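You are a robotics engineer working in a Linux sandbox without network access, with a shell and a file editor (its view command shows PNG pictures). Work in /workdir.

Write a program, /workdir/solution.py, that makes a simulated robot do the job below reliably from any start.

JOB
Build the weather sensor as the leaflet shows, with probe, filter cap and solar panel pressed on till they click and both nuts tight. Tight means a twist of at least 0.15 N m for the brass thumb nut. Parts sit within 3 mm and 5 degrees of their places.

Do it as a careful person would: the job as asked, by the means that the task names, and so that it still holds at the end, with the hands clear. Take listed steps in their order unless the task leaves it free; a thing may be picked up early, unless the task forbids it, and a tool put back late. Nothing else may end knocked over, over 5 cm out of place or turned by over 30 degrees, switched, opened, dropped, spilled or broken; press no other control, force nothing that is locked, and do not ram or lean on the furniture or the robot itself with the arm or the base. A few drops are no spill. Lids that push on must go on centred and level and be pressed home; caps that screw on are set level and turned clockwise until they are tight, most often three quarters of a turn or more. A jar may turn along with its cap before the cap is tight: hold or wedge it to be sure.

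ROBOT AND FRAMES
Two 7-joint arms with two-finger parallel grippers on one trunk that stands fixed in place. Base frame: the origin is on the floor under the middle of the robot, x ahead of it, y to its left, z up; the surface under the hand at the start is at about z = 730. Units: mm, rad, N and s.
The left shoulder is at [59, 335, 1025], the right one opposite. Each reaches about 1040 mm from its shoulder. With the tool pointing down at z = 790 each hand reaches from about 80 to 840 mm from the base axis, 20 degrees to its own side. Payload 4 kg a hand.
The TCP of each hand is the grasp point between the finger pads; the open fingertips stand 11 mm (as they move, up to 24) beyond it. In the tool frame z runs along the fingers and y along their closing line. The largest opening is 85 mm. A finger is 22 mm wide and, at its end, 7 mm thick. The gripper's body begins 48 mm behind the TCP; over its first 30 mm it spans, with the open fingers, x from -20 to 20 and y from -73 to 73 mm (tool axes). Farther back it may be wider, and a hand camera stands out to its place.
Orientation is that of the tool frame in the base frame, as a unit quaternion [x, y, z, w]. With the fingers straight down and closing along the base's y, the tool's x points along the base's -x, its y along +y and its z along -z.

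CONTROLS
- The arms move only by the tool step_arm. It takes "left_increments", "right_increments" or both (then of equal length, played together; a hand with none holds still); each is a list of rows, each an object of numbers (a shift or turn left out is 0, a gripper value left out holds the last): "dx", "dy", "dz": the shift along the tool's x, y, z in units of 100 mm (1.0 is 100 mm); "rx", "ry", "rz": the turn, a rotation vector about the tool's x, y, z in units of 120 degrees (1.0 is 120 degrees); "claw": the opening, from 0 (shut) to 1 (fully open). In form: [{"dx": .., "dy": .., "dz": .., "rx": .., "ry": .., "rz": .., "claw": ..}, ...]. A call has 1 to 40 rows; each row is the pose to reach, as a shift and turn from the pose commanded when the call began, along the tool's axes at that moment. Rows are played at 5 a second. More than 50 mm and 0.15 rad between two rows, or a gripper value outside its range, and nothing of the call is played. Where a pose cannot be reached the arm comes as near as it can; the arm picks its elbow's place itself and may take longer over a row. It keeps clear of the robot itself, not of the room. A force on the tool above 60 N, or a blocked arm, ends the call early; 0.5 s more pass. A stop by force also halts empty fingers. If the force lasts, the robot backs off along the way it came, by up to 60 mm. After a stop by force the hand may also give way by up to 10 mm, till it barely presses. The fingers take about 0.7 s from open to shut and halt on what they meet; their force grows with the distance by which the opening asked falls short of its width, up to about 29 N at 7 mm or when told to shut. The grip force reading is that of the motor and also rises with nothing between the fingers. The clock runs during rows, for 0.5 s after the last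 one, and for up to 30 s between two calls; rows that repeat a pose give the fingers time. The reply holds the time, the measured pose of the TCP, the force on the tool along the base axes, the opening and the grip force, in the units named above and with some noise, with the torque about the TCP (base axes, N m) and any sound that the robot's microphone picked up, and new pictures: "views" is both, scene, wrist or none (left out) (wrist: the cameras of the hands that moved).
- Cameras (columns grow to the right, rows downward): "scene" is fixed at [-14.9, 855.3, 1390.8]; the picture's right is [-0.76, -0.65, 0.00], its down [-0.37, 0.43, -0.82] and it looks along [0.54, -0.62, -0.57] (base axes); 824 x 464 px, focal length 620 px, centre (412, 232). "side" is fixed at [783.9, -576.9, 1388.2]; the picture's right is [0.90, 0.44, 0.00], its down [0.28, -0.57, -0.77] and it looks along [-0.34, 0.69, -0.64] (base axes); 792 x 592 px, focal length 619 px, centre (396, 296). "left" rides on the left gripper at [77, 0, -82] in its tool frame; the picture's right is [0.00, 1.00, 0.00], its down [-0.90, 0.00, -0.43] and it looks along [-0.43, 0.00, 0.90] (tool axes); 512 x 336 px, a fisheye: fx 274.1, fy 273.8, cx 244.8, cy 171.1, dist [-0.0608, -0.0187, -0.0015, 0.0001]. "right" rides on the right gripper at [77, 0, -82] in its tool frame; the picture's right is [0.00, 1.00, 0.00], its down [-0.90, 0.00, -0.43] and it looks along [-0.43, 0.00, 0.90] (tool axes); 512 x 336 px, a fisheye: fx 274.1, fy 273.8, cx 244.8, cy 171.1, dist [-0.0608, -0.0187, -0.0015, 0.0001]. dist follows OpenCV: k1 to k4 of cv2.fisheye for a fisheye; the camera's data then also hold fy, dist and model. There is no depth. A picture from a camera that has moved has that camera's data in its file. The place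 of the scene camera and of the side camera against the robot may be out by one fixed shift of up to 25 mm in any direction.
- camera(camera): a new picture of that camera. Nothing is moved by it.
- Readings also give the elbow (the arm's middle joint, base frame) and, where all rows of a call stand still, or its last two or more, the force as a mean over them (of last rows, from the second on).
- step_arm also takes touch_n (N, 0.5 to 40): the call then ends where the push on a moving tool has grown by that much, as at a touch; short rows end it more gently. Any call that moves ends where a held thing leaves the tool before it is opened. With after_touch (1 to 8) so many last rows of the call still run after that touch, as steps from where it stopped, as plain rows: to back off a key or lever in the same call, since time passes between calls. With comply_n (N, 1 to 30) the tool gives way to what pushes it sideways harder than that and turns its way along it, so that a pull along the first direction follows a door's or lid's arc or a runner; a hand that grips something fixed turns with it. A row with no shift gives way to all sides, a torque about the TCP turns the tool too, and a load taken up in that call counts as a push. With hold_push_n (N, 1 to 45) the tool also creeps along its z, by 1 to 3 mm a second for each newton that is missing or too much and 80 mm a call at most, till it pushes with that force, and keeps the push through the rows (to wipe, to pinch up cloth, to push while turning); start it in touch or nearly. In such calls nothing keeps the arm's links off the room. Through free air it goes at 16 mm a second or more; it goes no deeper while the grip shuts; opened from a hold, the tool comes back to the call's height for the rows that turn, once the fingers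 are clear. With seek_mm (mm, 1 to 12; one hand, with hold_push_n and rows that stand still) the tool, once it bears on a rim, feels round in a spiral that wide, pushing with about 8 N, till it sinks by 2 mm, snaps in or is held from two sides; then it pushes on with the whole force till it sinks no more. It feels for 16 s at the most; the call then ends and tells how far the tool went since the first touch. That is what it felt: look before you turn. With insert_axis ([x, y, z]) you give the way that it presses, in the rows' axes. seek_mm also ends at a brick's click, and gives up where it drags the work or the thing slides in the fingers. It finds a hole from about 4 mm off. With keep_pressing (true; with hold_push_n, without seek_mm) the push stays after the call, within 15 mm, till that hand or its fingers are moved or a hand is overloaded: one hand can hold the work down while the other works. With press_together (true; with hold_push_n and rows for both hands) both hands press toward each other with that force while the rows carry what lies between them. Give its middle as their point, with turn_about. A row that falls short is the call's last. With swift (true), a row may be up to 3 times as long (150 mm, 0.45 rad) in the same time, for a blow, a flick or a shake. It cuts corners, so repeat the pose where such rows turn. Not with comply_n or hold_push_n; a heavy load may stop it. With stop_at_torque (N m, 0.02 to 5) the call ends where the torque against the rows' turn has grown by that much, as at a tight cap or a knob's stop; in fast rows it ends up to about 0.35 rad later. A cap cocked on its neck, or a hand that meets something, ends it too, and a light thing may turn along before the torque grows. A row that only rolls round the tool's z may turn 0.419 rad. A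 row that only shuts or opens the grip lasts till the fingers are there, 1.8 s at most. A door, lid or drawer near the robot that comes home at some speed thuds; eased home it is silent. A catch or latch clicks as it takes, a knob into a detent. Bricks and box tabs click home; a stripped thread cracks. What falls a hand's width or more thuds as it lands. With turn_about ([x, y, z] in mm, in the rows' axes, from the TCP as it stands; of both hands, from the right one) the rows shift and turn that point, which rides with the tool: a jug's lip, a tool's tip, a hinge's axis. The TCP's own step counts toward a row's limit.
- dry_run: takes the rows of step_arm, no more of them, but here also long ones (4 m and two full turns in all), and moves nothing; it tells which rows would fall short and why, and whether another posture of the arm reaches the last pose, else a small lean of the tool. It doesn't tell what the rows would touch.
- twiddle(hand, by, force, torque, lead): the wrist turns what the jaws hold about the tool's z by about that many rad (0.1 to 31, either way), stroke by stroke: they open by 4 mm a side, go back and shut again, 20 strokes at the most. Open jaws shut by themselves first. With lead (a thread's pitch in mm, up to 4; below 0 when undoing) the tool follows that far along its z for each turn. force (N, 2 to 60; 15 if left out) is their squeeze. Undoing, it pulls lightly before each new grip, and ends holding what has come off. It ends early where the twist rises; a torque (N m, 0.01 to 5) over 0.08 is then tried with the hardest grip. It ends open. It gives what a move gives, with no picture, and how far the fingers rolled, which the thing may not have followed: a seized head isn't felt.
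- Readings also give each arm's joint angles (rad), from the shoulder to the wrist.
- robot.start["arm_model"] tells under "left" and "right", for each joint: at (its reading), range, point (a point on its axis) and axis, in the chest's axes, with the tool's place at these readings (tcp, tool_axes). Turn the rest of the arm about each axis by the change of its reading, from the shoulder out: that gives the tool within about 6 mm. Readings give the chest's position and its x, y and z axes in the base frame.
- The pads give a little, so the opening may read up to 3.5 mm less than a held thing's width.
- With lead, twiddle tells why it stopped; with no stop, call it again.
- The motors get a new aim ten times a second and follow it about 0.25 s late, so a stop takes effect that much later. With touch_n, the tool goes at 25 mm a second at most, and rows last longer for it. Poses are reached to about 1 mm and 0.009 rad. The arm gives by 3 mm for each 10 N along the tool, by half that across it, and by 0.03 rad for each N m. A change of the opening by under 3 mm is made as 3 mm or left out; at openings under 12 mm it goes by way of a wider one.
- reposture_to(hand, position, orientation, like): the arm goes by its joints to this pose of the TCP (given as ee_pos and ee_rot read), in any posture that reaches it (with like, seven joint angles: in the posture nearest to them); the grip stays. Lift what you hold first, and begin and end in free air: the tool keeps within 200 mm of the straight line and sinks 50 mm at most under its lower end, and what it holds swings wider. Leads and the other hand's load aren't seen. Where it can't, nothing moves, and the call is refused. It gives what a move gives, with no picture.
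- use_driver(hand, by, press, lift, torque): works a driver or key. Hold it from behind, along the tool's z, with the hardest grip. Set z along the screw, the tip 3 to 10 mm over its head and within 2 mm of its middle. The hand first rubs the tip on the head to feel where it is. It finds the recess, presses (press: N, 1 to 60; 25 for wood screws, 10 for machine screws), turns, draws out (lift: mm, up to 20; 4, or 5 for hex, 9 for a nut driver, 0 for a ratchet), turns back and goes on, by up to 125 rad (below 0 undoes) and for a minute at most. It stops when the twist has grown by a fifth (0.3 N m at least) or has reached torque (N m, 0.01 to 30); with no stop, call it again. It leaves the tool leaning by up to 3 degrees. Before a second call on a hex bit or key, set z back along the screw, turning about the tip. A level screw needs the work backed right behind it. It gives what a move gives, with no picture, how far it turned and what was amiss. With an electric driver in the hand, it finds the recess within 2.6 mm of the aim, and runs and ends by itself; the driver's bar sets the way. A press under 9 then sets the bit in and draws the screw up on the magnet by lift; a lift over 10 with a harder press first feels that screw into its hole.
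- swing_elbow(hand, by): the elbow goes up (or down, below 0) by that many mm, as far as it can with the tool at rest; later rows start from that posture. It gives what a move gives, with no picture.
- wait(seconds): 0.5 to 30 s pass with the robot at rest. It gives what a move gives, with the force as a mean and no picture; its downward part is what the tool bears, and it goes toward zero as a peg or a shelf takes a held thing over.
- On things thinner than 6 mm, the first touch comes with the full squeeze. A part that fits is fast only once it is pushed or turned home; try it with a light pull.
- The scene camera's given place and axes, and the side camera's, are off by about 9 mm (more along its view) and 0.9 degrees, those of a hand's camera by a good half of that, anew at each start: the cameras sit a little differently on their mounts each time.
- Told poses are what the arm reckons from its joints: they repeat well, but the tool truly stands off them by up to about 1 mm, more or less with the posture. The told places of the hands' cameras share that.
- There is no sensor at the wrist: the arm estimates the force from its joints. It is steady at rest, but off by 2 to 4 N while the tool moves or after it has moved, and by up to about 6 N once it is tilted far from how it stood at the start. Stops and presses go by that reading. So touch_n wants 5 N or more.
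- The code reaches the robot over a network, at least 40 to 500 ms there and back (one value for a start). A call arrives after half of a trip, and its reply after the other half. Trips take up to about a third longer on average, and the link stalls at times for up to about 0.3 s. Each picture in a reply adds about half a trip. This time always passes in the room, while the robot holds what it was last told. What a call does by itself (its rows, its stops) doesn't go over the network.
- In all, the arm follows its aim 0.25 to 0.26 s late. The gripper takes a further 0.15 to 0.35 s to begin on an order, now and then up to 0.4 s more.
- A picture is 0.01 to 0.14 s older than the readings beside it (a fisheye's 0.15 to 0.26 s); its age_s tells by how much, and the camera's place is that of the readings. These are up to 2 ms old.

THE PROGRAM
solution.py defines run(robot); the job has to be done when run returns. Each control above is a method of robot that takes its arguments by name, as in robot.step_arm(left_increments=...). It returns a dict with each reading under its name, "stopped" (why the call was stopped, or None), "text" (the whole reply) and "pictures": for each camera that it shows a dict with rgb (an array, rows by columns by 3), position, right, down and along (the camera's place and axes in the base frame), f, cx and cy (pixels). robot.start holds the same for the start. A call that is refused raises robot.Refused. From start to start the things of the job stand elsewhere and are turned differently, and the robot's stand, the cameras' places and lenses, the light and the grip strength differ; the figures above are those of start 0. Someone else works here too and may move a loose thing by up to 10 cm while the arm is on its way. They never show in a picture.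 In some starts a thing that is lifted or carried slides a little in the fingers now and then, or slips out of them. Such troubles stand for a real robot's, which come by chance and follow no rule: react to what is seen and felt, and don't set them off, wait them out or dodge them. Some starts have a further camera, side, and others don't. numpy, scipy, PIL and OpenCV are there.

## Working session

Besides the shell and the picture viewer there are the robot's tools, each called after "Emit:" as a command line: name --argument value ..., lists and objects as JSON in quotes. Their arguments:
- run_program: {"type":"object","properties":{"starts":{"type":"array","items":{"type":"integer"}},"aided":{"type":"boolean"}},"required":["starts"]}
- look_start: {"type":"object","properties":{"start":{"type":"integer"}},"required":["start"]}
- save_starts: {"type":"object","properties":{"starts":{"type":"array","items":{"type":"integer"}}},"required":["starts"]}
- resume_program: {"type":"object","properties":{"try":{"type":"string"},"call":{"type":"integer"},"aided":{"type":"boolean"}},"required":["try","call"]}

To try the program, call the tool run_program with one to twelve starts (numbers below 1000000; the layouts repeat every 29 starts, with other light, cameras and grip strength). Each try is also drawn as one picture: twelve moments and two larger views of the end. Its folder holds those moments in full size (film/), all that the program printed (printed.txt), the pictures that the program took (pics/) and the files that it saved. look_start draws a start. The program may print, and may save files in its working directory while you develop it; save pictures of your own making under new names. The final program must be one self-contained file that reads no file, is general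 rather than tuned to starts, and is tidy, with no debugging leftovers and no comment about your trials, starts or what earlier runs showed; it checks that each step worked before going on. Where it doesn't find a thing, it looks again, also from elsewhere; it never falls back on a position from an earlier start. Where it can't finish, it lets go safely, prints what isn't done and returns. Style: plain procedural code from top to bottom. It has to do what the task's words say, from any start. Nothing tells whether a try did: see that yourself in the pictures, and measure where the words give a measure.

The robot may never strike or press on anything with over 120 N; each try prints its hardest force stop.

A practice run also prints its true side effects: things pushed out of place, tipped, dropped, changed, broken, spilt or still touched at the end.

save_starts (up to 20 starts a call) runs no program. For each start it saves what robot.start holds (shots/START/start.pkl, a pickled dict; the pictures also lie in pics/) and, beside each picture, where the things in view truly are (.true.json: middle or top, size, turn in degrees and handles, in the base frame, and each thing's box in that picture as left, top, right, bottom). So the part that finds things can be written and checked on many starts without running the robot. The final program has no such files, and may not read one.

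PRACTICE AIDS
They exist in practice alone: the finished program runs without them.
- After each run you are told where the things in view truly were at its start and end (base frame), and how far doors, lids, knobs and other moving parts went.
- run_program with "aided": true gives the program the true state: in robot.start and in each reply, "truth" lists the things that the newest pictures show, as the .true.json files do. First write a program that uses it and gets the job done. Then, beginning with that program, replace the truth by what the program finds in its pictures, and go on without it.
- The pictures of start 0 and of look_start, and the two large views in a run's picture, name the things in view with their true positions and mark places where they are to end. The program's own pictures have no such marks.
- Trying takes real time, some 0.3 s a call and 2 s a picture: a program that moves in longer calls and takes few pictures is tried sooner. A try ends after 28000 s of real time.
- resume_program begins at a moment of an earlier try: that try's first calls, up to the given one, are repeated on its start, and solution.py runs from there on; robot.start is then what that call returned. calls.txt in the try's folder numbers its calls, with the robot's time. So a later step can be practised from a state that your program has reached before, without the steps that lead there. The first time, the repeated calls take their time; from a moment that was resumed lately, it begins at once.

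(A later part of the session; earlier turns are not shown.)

View /workdir/tmp/a.png

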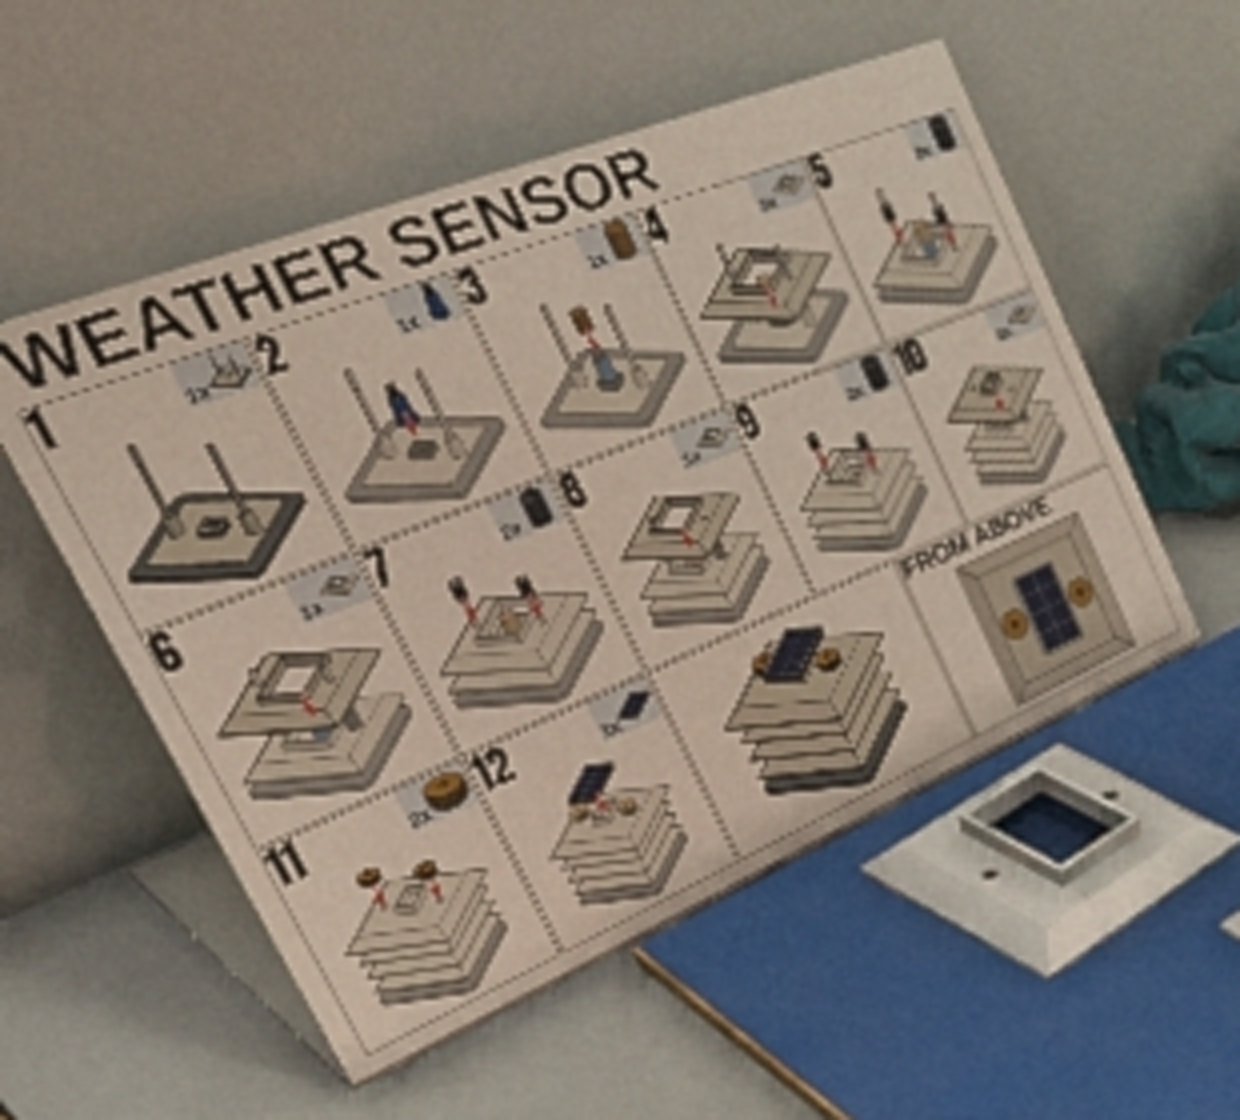

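```bash
cd /workdir; cat > dev/lib0.py <<'E'
import pickle, math, time
import numpy as np, cv2
from scipy.spatial.transform import Rotation as Rot
DOWN=np.diag([-1.,1.,-1.])
def Rz(a): return Rot.from_euler('z',a,degrees=True).as_matrix()
def Ry(a): return Rot.from_euler('y',a,degrees=True).as_matrix()
def Rx(a): return Rot.from_euler('x',a,degrees=True).as_matrix()
S={}
def pose(h,r=None):
    r=r or S['r']
    return np.array(r[h+'_ee_pos'],float),Rot.from_quat(r[h+'_ee_rot']).as_matrix()
def init(robot):
    S['robot']=robot;S['r']=robot.start;S['log']=[]
    for h in('left','right'):S[h]=pose(h)
def rows_to(h,p,R,step=45,astep=0.14,claw=None):
    p0,R0=S[h]
    d=R0.T@(np.array(p)-p0);w=Rot.from_matrix(R0.T@R).as_rotvec()
    n=max(1,math.ceil(np.linalg.norm(d)/step),math.ceil(np.linalg.norm(w)/astep))
    out=[]
    for i in range(1,n+1):
        a=d*i/n/100;b=w*i/n/math.radians(120)
        row=dict(dx=a[0],dy=a[1],dz=a[2],rx=b[0],ry=b[1],rz=b[2])
        if claw is not None:row['claw']=claw
        out.append({k:float(v) for k,v in row.items()})
    return out
def go(h,p,R=None,claw=None,step=45,hold=0,**kw):
    R=S[h][1] if R is None else R
    rows=rows_to(h,p,R,step=step,claw=claw)
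    rows+=[rows[-1]]*hold
    r=S['robot'].step_arm(**{h+'_increments':rows},**kw)
    S['r']=r;S[h]=(np.array(p,float),R)
    q,Q=pose(h)
    print('go',h,np.round(p,1),'err',np.round(q-p,2),np.round(Rot.from_matrix(Q@R.T).as_rotvec(),4),'t',r['time'],r['stopped'],r[h+'_force'],r[h+'_opening'])
    if r['stopped']:S[h]=(q,Q)
    return r
def snap(h,tag):
    r=S['robot'].camera(camera=h)
    S['log'].append((tag,h,r,S['r']))
    return r
def save(n='log.pkl'):
    pickle.dump(S['log'],open(n,'wb'))
E
cat dev/lib0.py > solution.py; cat >> solution.py <<'E'
def look(h,target,dist,az,el,tag):
    # camera looks at target from elevation el
    R=Rz(az)@Ry(-(90-el-25.5))@DOWN
    along=R@np.array([-0.43,0,0.903])
    c=np.array(target)-along*dist
    p=c-R@np.array([77,0,-82.])
    go(h,p,R)
    return snap(h,tag)
def run(robot):
    init(robot)
    T=robot.start['truth']
    print(T if not isinstance(T,list) else T[:2])
    r=look('left',[563,135,770],230,0,64.5,'foot')
    print(S['r']['text']);print(S['r'].keys());print(r['text']);print(r.keys())
    look('left',[563,135,760],215,0,90,'foot')
    look('left',[563,135,780],200,0,40,'foot')
    go('left',[480,277,880],DOWN)
    look('left',[446,277,755],150,0,64.5,'probe')
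    look('left',[446,277,755],160,0,90,'probe')
    look('left',[446,277,755],125,0,30,'probe')
    look('left',[563,310,755],160,0,64.5,'plate')
    look('left',[563,310,755],150,0,90,'plate')
    look('left',[563,310,755],150,0,35,'plate')
    go('left',[450,350,950],DOWN)
    look('left',[850,400,850],330,0,30,'leaflet')
    look('left',[850,480,880],200,0,30,'leaflet')
    look('left',[850,320,880],200,0,30,'leaflet')
    look('left',[830,480,800],200,0,30,'leaflet')
    look('left',[830,320,800],200,0,30,'leaflet')
    go('left',[450,350,1000],DOWN)
    look('right',[463,-178,752],140,0,64.5,'cap')
    look('right',[463,-178,752],110,0,35,'cap')
    look('right',[493,-143,752],140,0,90,'nut')
    look('right',[493,-143,752],110,0,35,'nut')
    look('right',[526,-60,752],110,0,35,'spacer')
    look('right',[526,-60,752],140,0,90,'spacer')
    go('right',[600,-60,880],DOWN)
    look('right',[703,35,758],170,45,64.5,'roof')
    look('right',[703,35,758],160,90,90,'roof')
    look('right',[703,35,758],140,90,35,'roof')
    go('right',[650,-130,880],DOWN)
    look('right',[805,-133,745],160,0,64.5,'panel')
    look('right',[805,-133,745],140,0,35,'panel')
    look('right',[805,-133,745],140,50,35,'panel')
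    look('right',[805,-133,745],140,-40,45,'panel')
    go('right',[500,-200,950],DOWN)
    for c in (0.5,0.25,0.0):
        go('right',[500,-200,950],DOWN,claw=c)
        snap('right','claw')
    save()
E
```

```text
(no output)
```

Emit:
run_program --starts '[0]' --aided true

```text
start 0: the program ran to its end; ended at 97 s after 66 calls; force stops 0; side effects: none; picture: runs/003_start0/film.png
truly, at the start (base frame, mm): shield foot middle [563.0, 135.0, 794.0], turned -90.0 degrees; louvre plate middle [563.0, 310.0, 752.0], turned -87.0 degrees; louvre spacer middle [538.0, 213.0, 750.0], turned -7.0 degrees; louvre spacer middle [590.0, -32.0, 750.0], turned -105.0 degrees; louvre plate middle [540.0, 551.0, 750.0], turned 122.0 degrees; louvre spacer middle [459.0, 50.0, 750.0], turned -67.0 degrees; louvre spacer middle [577.0, 31.0, 750.0], turned 77.0 degrees; louvre plate middle [703.0, 385.0, 752.0], turned -85.0 degrees; louvre spacer middle [526.0, -60.0, 750.0], turned -141.0 degrees; louvre spacer middle [485.0, 102.0, 750.0], turned 155.0 degrees; shield roof middle [703.0, 35.0, 754.0], turned -93.0 degrees; humidity probe middle [446.0, 277.0, 752.0], turned 63.0 degrees; filter cap middle [463.0, -178.0, 751.0], turned -101.0 degrees; brass thumb nut middle [493.0, -143.0, 748.0], turned 175.0 degrees; brass thumb nut middle [616.0, -100.0, 748.0], turned -96.0 degrees; solar panel middle [805.0, -133.0, 744.0], turned -40.0 degrees
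truly, at the end (base frame, mm): shield foot middle [563.0, 135.0, 794.0], turned -90.0 degrees; louvre plate middle [563.0, 310.0, 752.0], turned -87.0 degrees; louvre spacer middle [538.0, 213.0, 750.0], turned -7.0 degrees; louvre spacer middle [590.0, -32.0, 750.0], turned -105.0 degrees; louvre plate middle [540.0, 551.0, 750.0], turned 122.0 degrees; louvre spacer middle [459.0, 50.0, 750.0], turned -67.0 degrees; louvre spacer middle [577.0, 31.0, 750.0], turned 77.0 degrees; louvre plate middle [703.0, 385.0, 752.0], turned -85.0 degrees; louvre spacer middle [526.0, -60.0, 750.0], turned -141.0 degrees; louvre spacer middle [485.0, 102.0, 750.0], turned 155.0 degrees; shield roof middle [703.0, 35.0, 754.0], turned -93.0 degrees; humidity probe middle [446.0, 277.0, 752.0], turned 63.0 degrees; filter cap middle [463.0, -178.0, 751.0], turned -101.0 degrees; brass thumb nut middle [493.0, -142.0, 748.0], turned 160.0 degrees; brass thumb nut middle [616.0, -100.0, 748.0], turned -96.0 degrees; solar panel middle [805.0, -133.0, 744.0], turned -40.0 degrees
1.0, -1.1, 1.0] 85.1
go left [766.7 320.  876.2] err [  5.96  -0.2  -17.26] [0.0019 0.0593 0.0006] t 40.4 None [1.0, 0.2, 0.0] 85.1
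go left [ 450  350 1000] err [14.1  0.6  1.1] [ 0.     0.05  -0.002] t 43.4 None [1.6, 0.5, 0.1] 85.1
go right [ 479.8 -178.   796.4] err [-0.6   0.1  -0.12] [0.    0.004 0.002] t 45.6 None [0.9, 2.0, -0.8] 85.1
go right [ 480.3 -178.   781.7] err [ 0.08 -0.3   0.59] [ 0.0024  0.0055 -0.0014] t 48.7 None [1.2, 1.7, -1.5] 85.1
go right [ 527.3 -143.   784.9] err [-0.49  0.1   0.84] [ 0.0015  0.0027 -0.0024] t 52.9 None [-2.1, 0.2, 0.3] 85.1
go right [ 510.3 -143.   781.7] err [-0.22 -1.1  -0.01] [-0.0014  0.0031 -0.0024] t 56.8 None [0.9, -0.6, -1.1] 85.1
go right [543.3 -60.  781.7] err [ 0.28 -0.6  -0.11] [-0.0029  0.0011 -0.0049] t 58.8 None [1.7, 0.5, -2.0] 85.1
go right [560.3 -60.  784.9] err [-0.59 -0.5   0.64] [ 0.0024 -0.0036  0.0015] t 62.1 None [-1.1, 1.3, 0.7] 85.1
go right [600 -60 880] err [-0.4 -0.5 -0.1] [-0.002 -0.002 -0.002] t 64.2 None [0.7, -0.3, -1.6] 85.1
go right [705.8  37.8 829.5] err [-22.36 -21.26   9.29] [ 0.0011  0.0026 -0.1678] t 67.1 None [0.8, 0.7, 1.0] 85.1
go right [703.   69.3 810.9] err [-19.4  -52.1   28.54] [ 0.4129 -0.2053 -0.9274] t 68.8 None [0.6, 0.0, -0.3] 85.1
go right [703.   27.7 804.9] err [-48.6  -30.35  11.97] [ 0.4087 -0.2116 -0.9277] t 72.2 None [0.9, -1.2, -1.1] 85.1
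go right [ 650 -130  880] err [-168.2   66.4  -62.9] [ 0.4103 -0.2114 -0.9295] t 75.9 None [2.7, 0.0, -1.2] 85.1
go right [ 813.2 -133.   807.5] err [-232.9   -20.2   -36.28] [ 0.4053 -0.2173 -0.9089] t 77.7 stopped in row 4 (right hand): the arm was blocked (upper arm on something outside); the commanded pose is now the measured one [2.2, -0.8, 0.7] 85.1
go right [ 797.7 -133.   791.9] err [0.25 0.9  1.07] [ 0.0019 -0.0008  0.0005] t 80.6 None [2.8, 0.1, -3.0] 85.1
go right [ 800.3 -138.6  791.9] err [-0.54  1.45  0.57] [ 0.0041 -0.0098 -0.1654] t 83.4 None [2.0, -0.4, -0.6] 85.1
go right [ 805.8 -133.6  792.5] err [-0.47  0.95  0.82] [ 0.0013 -0.0009 -0.1644] t 87.4 None [1.7, 1.6, -1.8] 85.1
go right [ 500 -200  950] err [-7.5 51.5 -1.2] [ 0.     -0.006  -0.1683] t 91.0 None [2.0, 0.7, -0.4] 85.1
go right [ 500 -200  950] err [-7.3 51.7 -1. ] [ 0.     -0.004  -0.1683] t 92.7 None [3.1, 0.3, -0.7] 42.4
go right [ 500 -200  950] err [-7.3 51.7 -1. ] [ 0.     -0.004  -0.1683] t 94.8 None [3.2, 0.3, -0.5] 21.1
go right [ 500 -200  950] err [-7.3 51.7 -1. ] [ 0.     -0.004  -0.1683] t 96.8 None [3.1, 0.4, -0.5] 0.0
```

```bash
cd /workdir; ls runs/003_start0 runs/003_start0/pics | head -40; cut -c1-400 runs/003_start0/printed.txt | head -70; head -30 runs/003_start0/calls.txt | cut -c1-300
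```

```text
runs/003_start0:
calls.txt
film
film.png
log.pkl
pics
printed.txt
solution.py

runs/003_start0/pics:
000_left.json
000_left.png
000_right.json
000_right.png
000_scene.json
000_scene.png
000_side.json
000_side.png
002_left.json
002_left.png
004_left.json
004_left.png
007_left.json
007_left.png
010_left.json
010_left.png
013_left.json
013_left.png
015_left.json
015_left.png
018_left.json
018_left.png
020_left.json
020_left.png
023_left.json
023_left.png
027_left.json
027_left.png
029_left.json
029_left.png
[{'name': 'shield foot', 'centre': [563.0, 135.0, 794.0], 'size': [116.0, 116.0, 106.0], 'yaw': -90.0, 'tilt': 0, 'foot_top_z': [741.0, 847.0]}, {'name': 'louvre plate', 'centre': [563.0, 310.0, 752.0], 'size': [112.0, 112.0, 22.0], 'yaw': -87.0, 'tilt': 0, 'foot_top_z': [741.0, 763.0]}]
go left [541.1 135.  895.7] err [ 0.   -0.5  -0.39] [0.002 0.002 0.002] t 1.6 None [-0.5, 0.0, 0.3] 85.1
time: 1.6
left_ee_pos: [541.1, 134.5, 895.3]
left_ee_rot: [-0.001, 1.0, 0.001, -0.001]
left_force: [-0.5, 0.0, 0.3]
left_wrist_torque: [0.11, -0.08, 0.0]
left_opening: 85.1
left_grip_force: 0.0
left_joint angles: [-0.033, 0.764, -0.756, 1.45, 0.548, 1.147, 2.328]
left_elbow: [348.0, 347.2, 1331.9]
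right_ee_pos: [430.0, -163.0, 1076.7]
right_ee_rot: [0.0, 1.0, 0.0, 0.0]
right_force: [1.3, 0.7, -0.2]
right_wrist_torque: [-0.13, 0.24, 0.13]
right_opening: 85.1
right_grip_force: 0.0
right_joint angles: [-0.141, 0.316, -0.78, 1.478, 0.222, 1.438, 2.499]
right_elbow: [183.8, -354.9, 1426.1]
left joints allow a turn about the tool's z of: [1.047, -6.283]
chest position: [-0.2, -0.0, 1024.7]
chest axes: [[1.0, 0.0, 0.0], [0.0, 1.0, 0.0], [0.0, 0.0, 1.0]]
dict_keys(['stopped', 'text', 'time', 'left_ee_pos', 'left_ee_rot', 'left_force', 'left_wrist_torque', 'left_opening', 'left_grip_force', 'left_joint angles', 'left_elbow', 'right_ee_pos', 'right_ee_rot', 'right_force', 'right_wrist_torque', 'right_opening', 'right_grip_force', 'right_joint angles', 'right_elbow', "left joints allow a turn about the tool's z of", 'chest position', 'chest axes', 't
taken
dict_keys(['stopped', 'text', 'taken', 'truth', 'pictures'])
go left [597.3 135.  867.9] err [ 0.37 -1.    0.33] [-0.0052  0.0007 -0.005 ] t 4.0 None [-1.6, -0.1, -0.9] 85.1
go left [513.9 135.  866. ] err [-0.42 -0.7   0.51] [-0.0054  0.0022 -0.0032] t 7.0 None [1.4, 0.1, -0.7] 85.1
go left [480 277 880] err [-0.1 -0.2  0.4] [-0.004 -0.002 -0.004] t 9.3 None [-0.1, -0.1, 0.3] 85.1
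go left [458.5 277.  808.4] err [-0.5  -0.6   0.05] [0.    0.002 0.   ] t 10.5 None [-0.8, -0.3, 1.8] 85.1
go left [480.3 277.  807.9] err [ 0.2  -0.5   0.34] [-0.0054 -0.0036  0.0033] t 12.7 None [-0.3, 0.0, -0.1] 85.1
go left [447.7 277.  793.6] err [ 2.13 -0.1   1.19] [-0.0038  0.0535 -0.0012] t 17.1 None [0.7, 0.4, 0.2] 85.1
go left [571.2 310.  817.5] err [ 3.2  -0.9  -6.18] [-0.004  0.058 -0.002] t 21.1 None [0.5, 0.1, -0.2] 85.1
go left [597.3 310.  797.9] err [ 1.61 -0.5  -6.56] [0.     0.0541 0.    ] t 23.3 None [-1.1, 0.6, 0.0] 85.1
go left [547.6 310.  807.7] err [ 2.94 -0.2  -4.98] [-0.0009  0.0569 -0.0044] t 26.5 None [0.0, -0.4, -0.1] 85.1
go left [450 350 950] err [10.9 -0.6  1. ] [ 0.002  0.056 -0.004] t 29.4 None [0.6, 0.1, 0.0] 85.1
go left [674.2 400.  991.2] err [ 13.02  -0.8  -12.94] [-0.0019  0.0637 -0.0006] t 31.6 None [0.5, -0.8, -0.9] 85.1
go left [786.7 480.  956.2] err [ 11.16  -1.   -20.16] [-0.0038  0.0617 -0.0012] t 33.9 None [0.1, -0.3, 0.1] 85.1
go left [786.7 320.  956.2] err [ 11.46  -0.4  -18.96] [-0.0019  0.0593 -0.0006] t 36.2 None [0.9, -0.2, 0.2] 85.1
go left [766.7 480.  876.2] err [  6.16  -1.6  -18.16] [-0.0045  0.0574 -0.0056] t 38.3 None [1.0, -1.1, 1.0] 85.1
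go left [766.7 320.  876.2] err [  5.96  -0.2  -17.26] [0.0019 0.0593 0.0006] t 40.4 None [1.0, 0.2, 0.0] 85.1
go left [ 450  350 1000] err [14.1  0.6  1.1] [ 0.     0.05  -0.002] t 43.4 None [1.6, 0.5, 0.1] 85.1
go right [ 479.8 -178.   796.4] err [-0.6   0.1  -0.12] [0.    0.004 0.002] t 45.6 None [0.9, 2.0, -0.8] 85.1
go right [ 480.3 -178.   781.7] err [ 0.08 -0.3   0.59] [ 0.0024  0.0055 -0.0014] t 48.7 None [1.2, 1.7, -1.5] 85.1
go right [ 527.3 -143.   784.9] err [-0.49  0.1   0.84] [ 0.0015  0.0027 -0.0024] t 52.9 None [-2.1, 0.2, 0.3] 85.1
go right [ 510.3 -143.   781.7] err [-0.22 -1.1  -0.01] [-0.0014  0.0031 -0.0024] t 56.8 None [0.9, -0.6, -1.1] 85.1
go right [543.3 -60.  781.7] err [ 0.28 -0.6  -0.11] [-0.0029  0.0011 -0.0049] t 58.8 None [1.7, 0.5, -2.0] 85.1
go right [560.3 -60.  784.9] err [-0.59 -0.5   0.64] [ 0.0024 -0.0036  0.0015] t 62.1 None [-1.1, 1.3, 0.7] 85.1
go right [600 -60 880] err [-0.4 -0.5 -0.1] [-0.002 -0.002 -0.002] t 64.2 None [0.7, -0.3, -1.6] 85.1
go right [705.8  37.8 829.5] err [-22.36 -21.26   9.29] [ 0.0011  0.0026 -0.1678] t 67.1 None [0.8, 0.7, 1.0] 85.1
go right [703.   69.3 810.9] err [-19.4  -52.1   28.54] [ 0.4129 -0.2053 -0.9274] t 68.8 None [0.6, 0.0, -0.3] 85.1
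go right [703.   27.7 804.9] err [-48.6  -30.35  11.97] [ 0.4087 -0.2116 -0.9277] t 72.2 None [0.9, -1.2, -1.1] 85.1
go right [ 650 -130  880] err [-168.2   66.4  -62.9] [ 0.4103 -0.2114 -0.9295] t 75.9 None [2.7, 0.0, -1.2] 85.1
go right [ 813.2 -133.   807.5] err [-232.9   -20.2   -36.28] [ 0.4053 -0.2173 -0.9089] t 77.7 stopped in row 4 (right hand): the arm was blocked (upper arm on something outside); the commanded pose is now the measured one [2.2, -0.8, 0.7] 85.1
go right [ 797.7 -133.   791.9] err [0.25 0.9  1.07] [ 0.0019 -0.0008  0.0005] t 80.6 None [2.8, 0.1, -3.0] 85.1
go right [ 800.3 -138.6  791.9] err [-0.54  1.45  0.57] [ 0.0041 -0.0098 -0.1654] t 83.4 None [2.0, -0.4, -0.6] 85.1
go right [ 805.8 -133.6  792.5] err [-0.47  0.95  0.82] [ 0.0013 -0.0009 -0.1644] t 87.4 None [1.7, 1.6, -1.8] 85.1
go right [ 500 -200  950] err [-7.5 51.5 -1.2] [ 0.     -0.006  -0.1683] t 91.0 None [2.0, 0.7, -0.4] 85.1
go right [ 500 -200  950] err [-7.3 51.7 -1. ] [ 0.     -0.004  -0.1683] t 92.7 None [3.1, 0.3, -0.7] 42.4
go right [ 500 -200  950] err [-7.3 51.7 -1. ] [ 0.     -0.004  -0.1683] t 94.8 None [3.2, 0.3, -0.5] 21.1
go right [ 500 -200  950] err [-7.3 51.7 -1. ] [ 0.     -0.004  -0.1683] t 96.8 None [3.1, 0.4, -0.5] 0.0
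1 1.6 s step_arm
2 1.9 s camera
3 4.0 s step_arm
4 4.3 s camera
5 7.0 s step_arm
6 7.4 s camera
7 9.3 s step_arm
8 10.5 s step_arm
9 10.9 s camera
10 12.7 s step_arm
11 13.1 s camera
12 17.1 s step_arm
13 17.5 s camera
14 21.1 s step_arm
15 21.4 s camera
16 23.3 s step_arm
17 23.6 s camera
18 26.5 s step_arm
19 26.9 s camera
20 29.4 s step_arm
21 31.6 s step_arm
22 31.9 s camera
23 33.9 s step_arm
24 34.2 s camera
25 36.2 s step_arm
26 36.5 s camera
27 38.3 s step_arm
28 38.6 s camera
29 40.4 s step_arm
30 40.8 s camera
```

View /workdir/runs/003_start0/film.png

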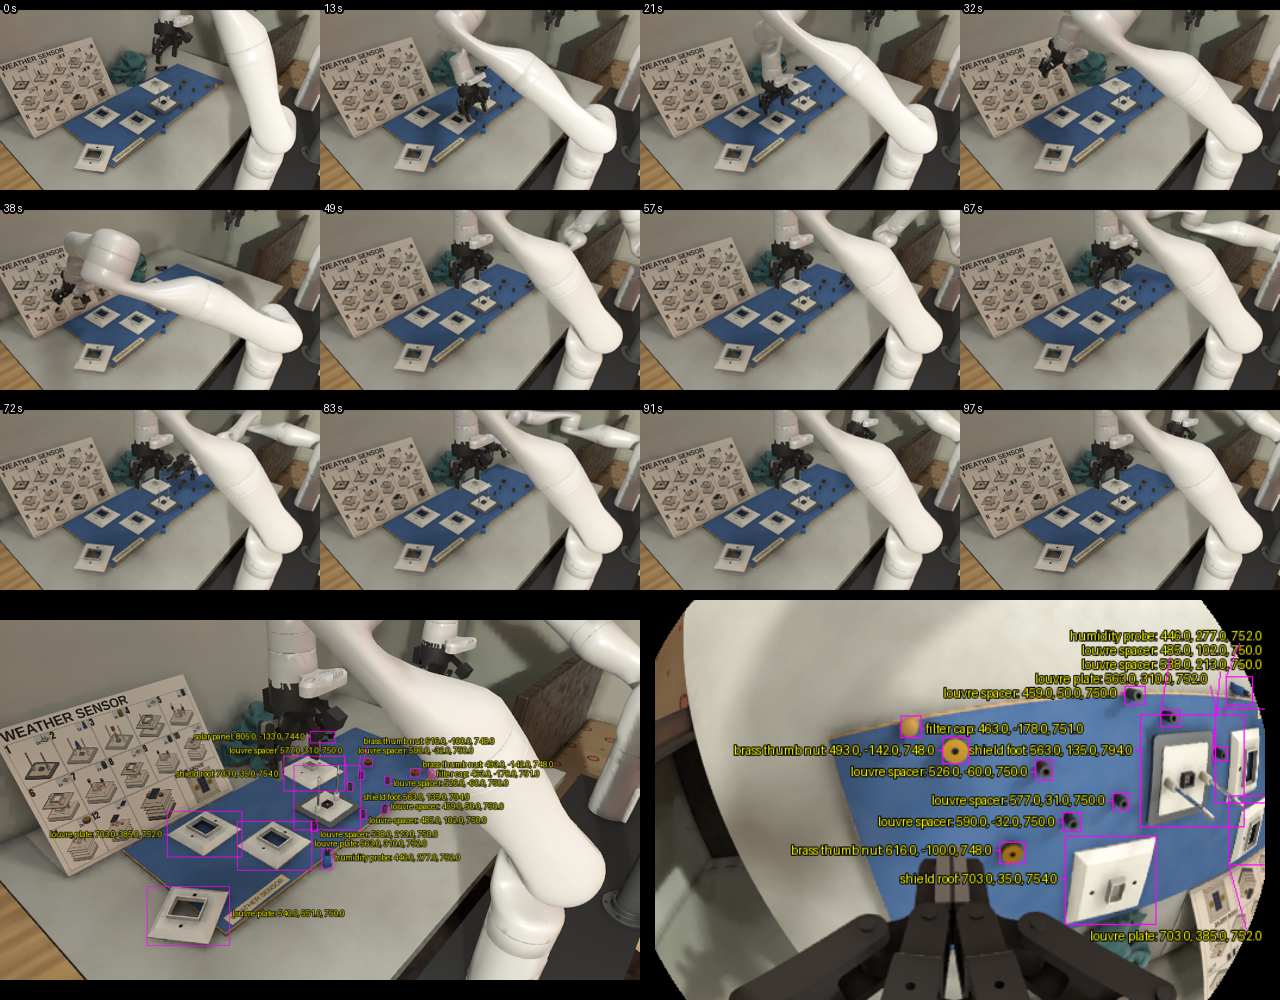

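```bash
cd /workdir; cat > dev/mont.py <<'E'
import pickle,cv2,numpy as np,sys
def mont(ims,n,out,sc=1):
    ims=[cv2.resize(i,None,fx=sc,fy=sc,interpolation=cv2.INTER_CUBIC) if sc!=1 else i for i in ims]
    H=max(i.shape[0] for i in ims);W=max(i.shape[1] for i in ims)
    ims=[cv2.copyMakeBorder(i,0,H-i.shape[0],0,W-i.shape[1],cv2.BORDER_CONSTANT) for i in ims]
    while len(ims)%n: ims.append(ims[0]*0)
    cv2.imwrite(out,np.vstack([np.hstack(ims[i:i+n]) for i in range(0,len(ims),n)]))
E
python3 -c "
import sys;sys.path.insert(0,'dev')
from mont import *
L=pickle.load(open('runs/003_start0/log.pkl','rb'))
g=lambda *t:[r['pictures'][h]['rgb'][::-1,::-1,::-1] for tag,h,r,_ in L if tag in t]
mont(g('foot','probe'),2,'tmp/a.png',1.8)
mont(g('leaflet')[1:],2,'tmp/b.png',1.8)
print({k:v for k,v in L[0][2]['pictures']['left'].items() if k!='rgb'},L[0][2]['taken'])
"
```

```text
{'position': array([463.5, 135.5, 977.1]), 'right': array([-2.3e-03,  1.0e+00, -3.0e-04]), 'down': array([0.9024, 0.0022, 0.4309]), 'along': array([ 4.309e-01,  7.000e-04, -9.024e-01]), 'f': 274.1, 'cx': 244.8, 'cy': 171.1, 'fy': 273.8, 'dist': array([-0.0608, -0.0187, -0.0015,  0.0001]), 'model': 'fisheye', 'age_s': 0.253} 
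```

View /workdir/tmp/a.png

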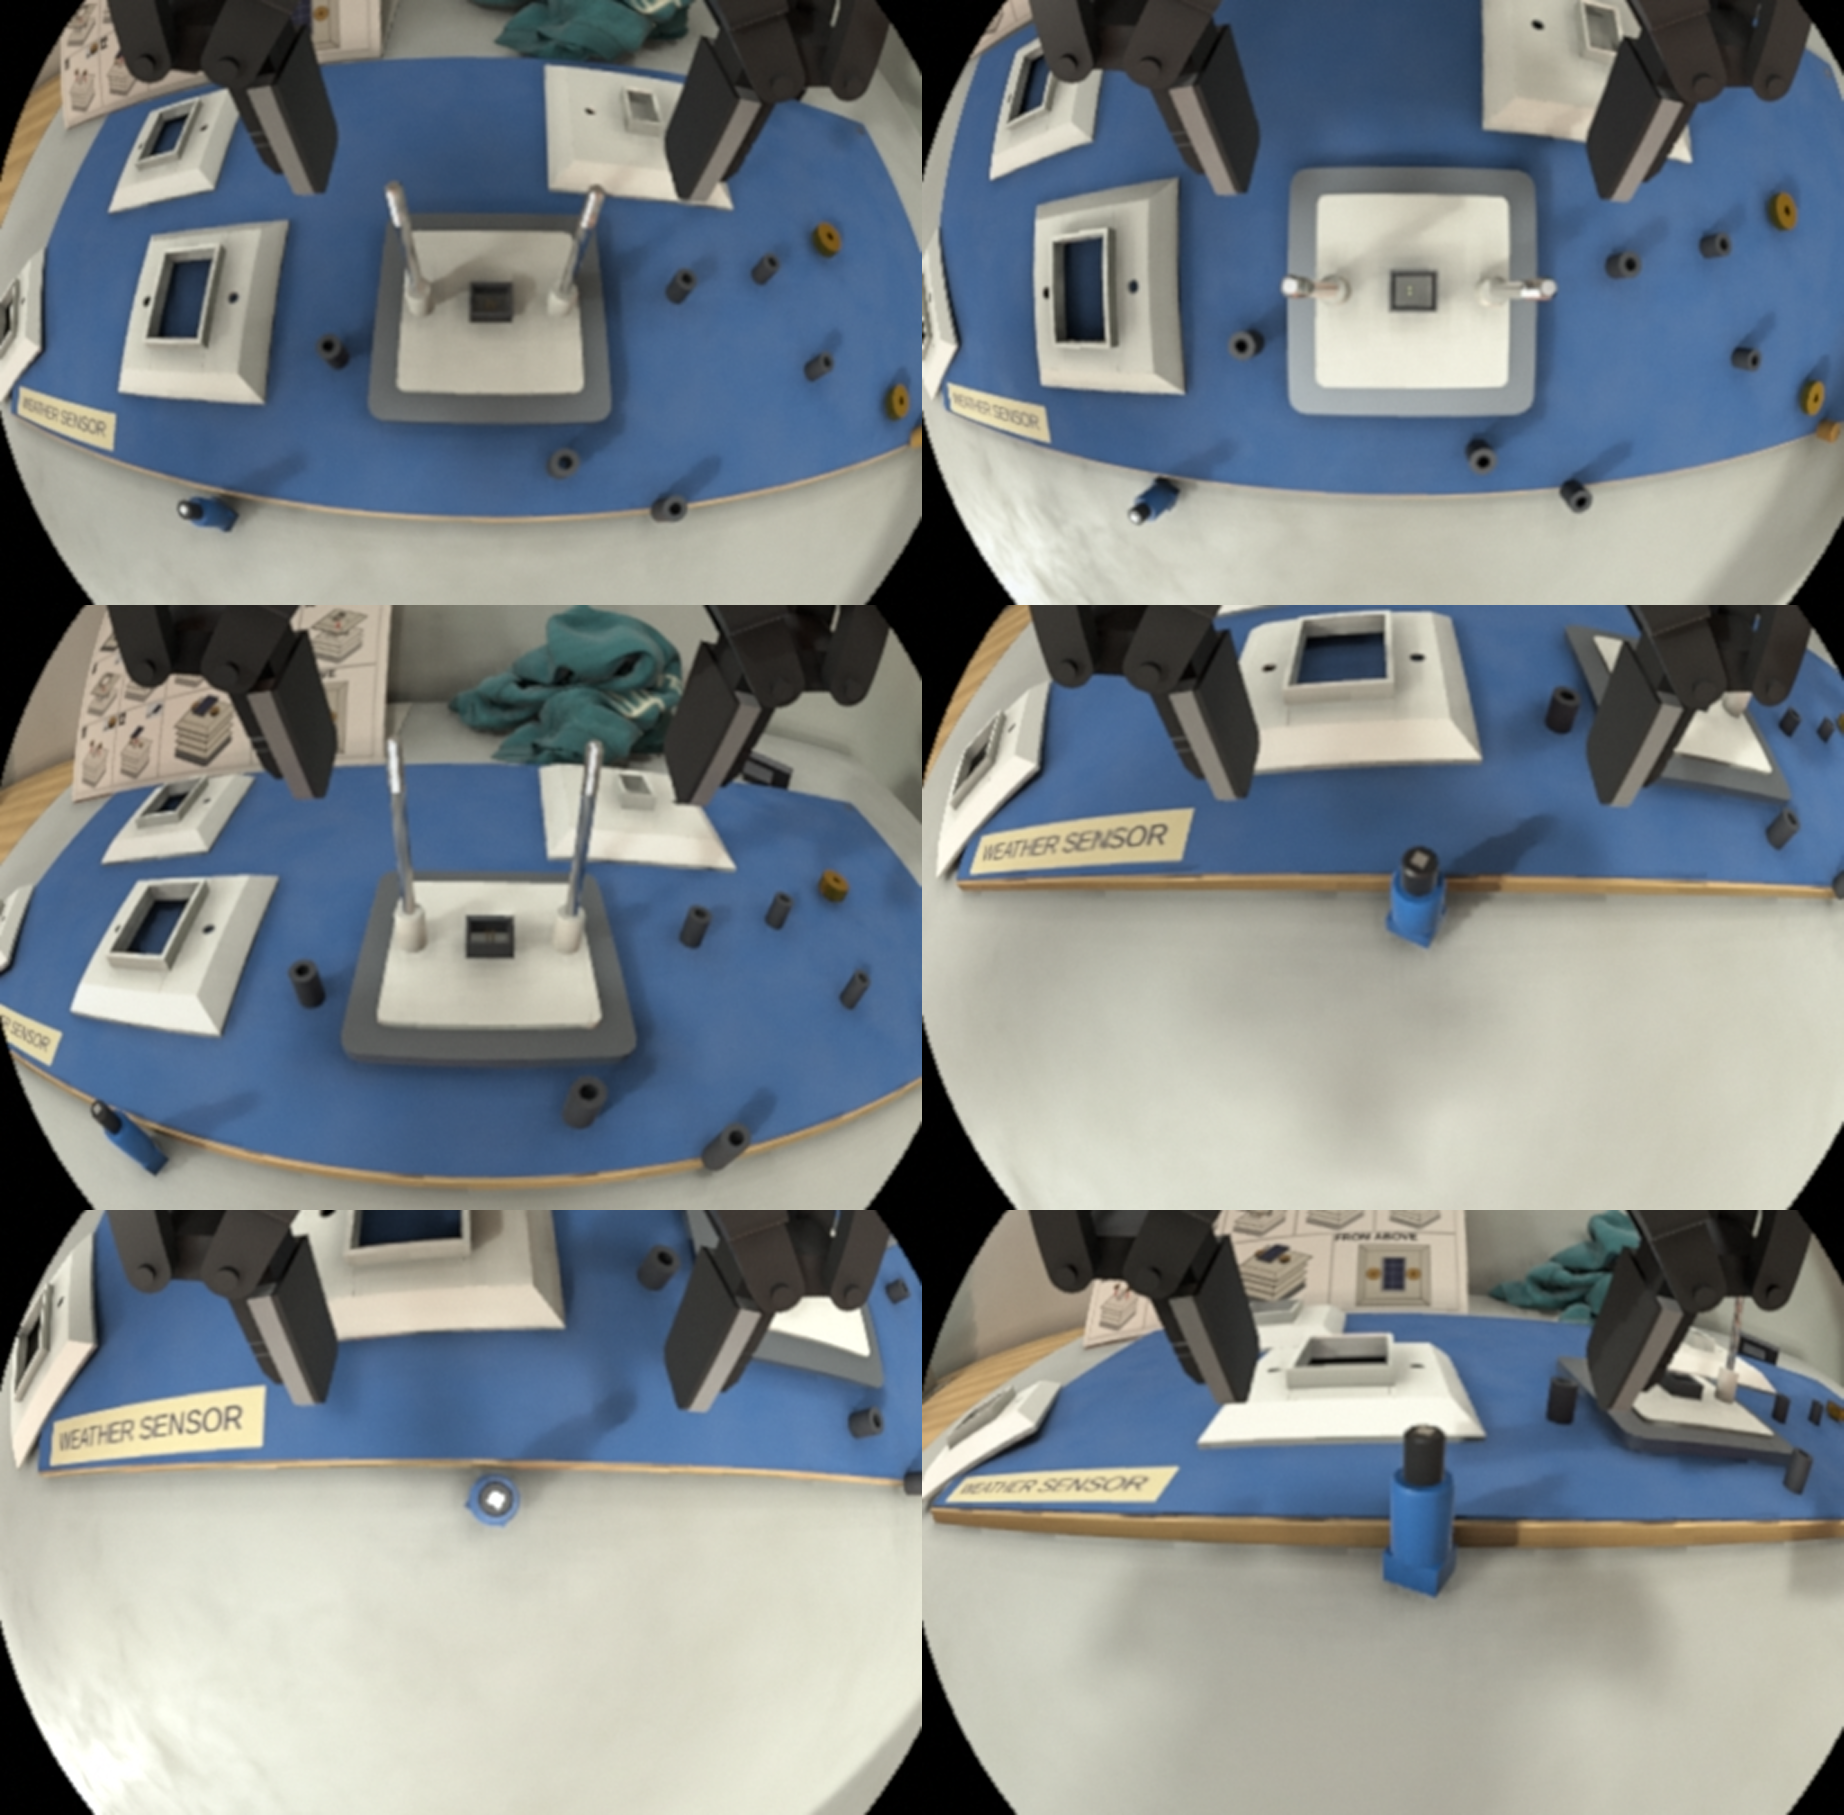

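View /workdir/tmp/b.png

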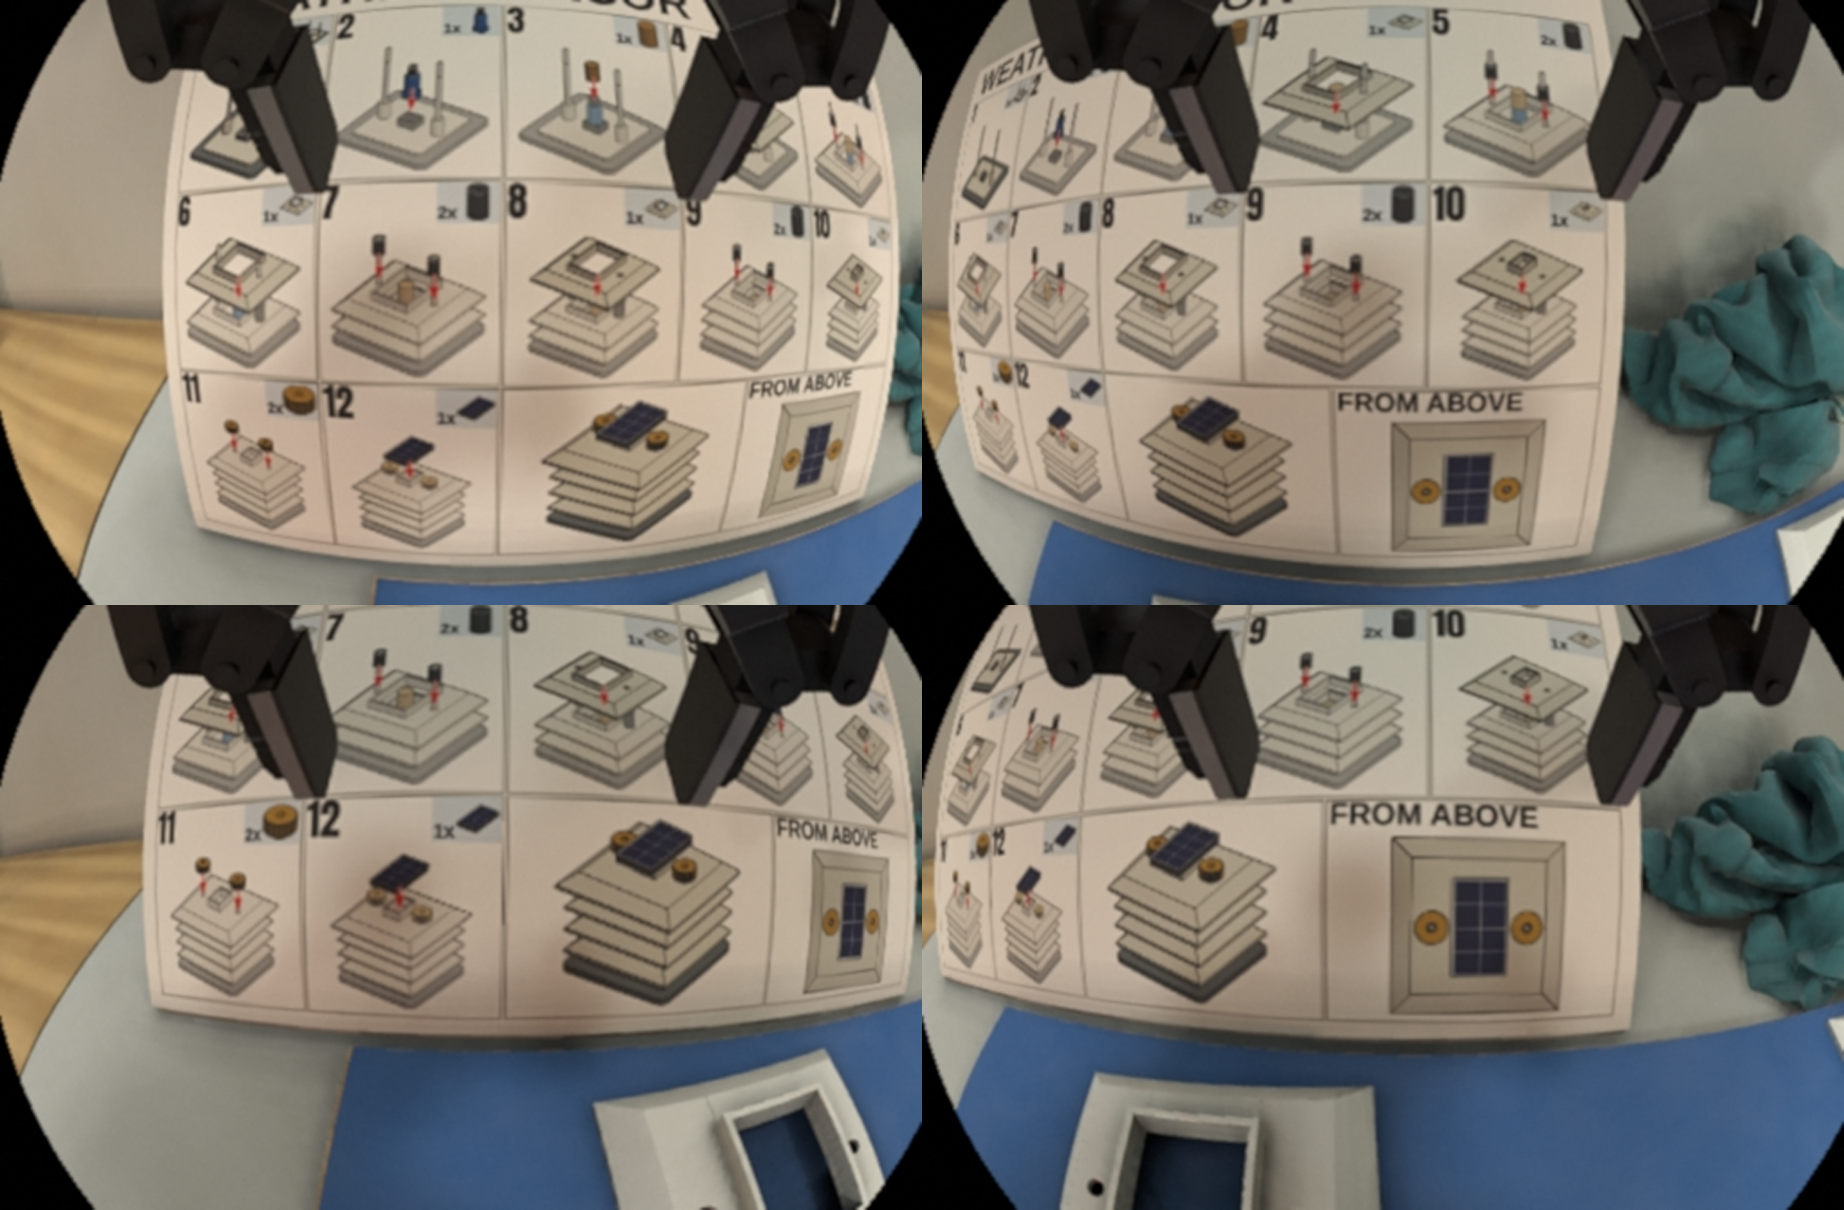

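```bash
cd /workdir; python3 -c "
import sys;sys.path.insert(0,'dev')
from mont import *
L=pickle.load(open('runs/003_start0/log.pkl','rb'))
g=lambda *t:[r['pictures'][h]['rgb'][::-1,::-1,::-1] for tag,h,r,_ in L if tag in t]
mont([i[20:300,110:420] for i in g('plate','panel','roof')][:8]+[i[0:280,110:420] for i in g('claw')],4,'tmp/a.png',1.5)
mont([i[105:225,207:327] for i in g('cap','nut','spacer','probe','foot')],4,'tmp/b.png',3.5)
"
```

```text
(no output)
```

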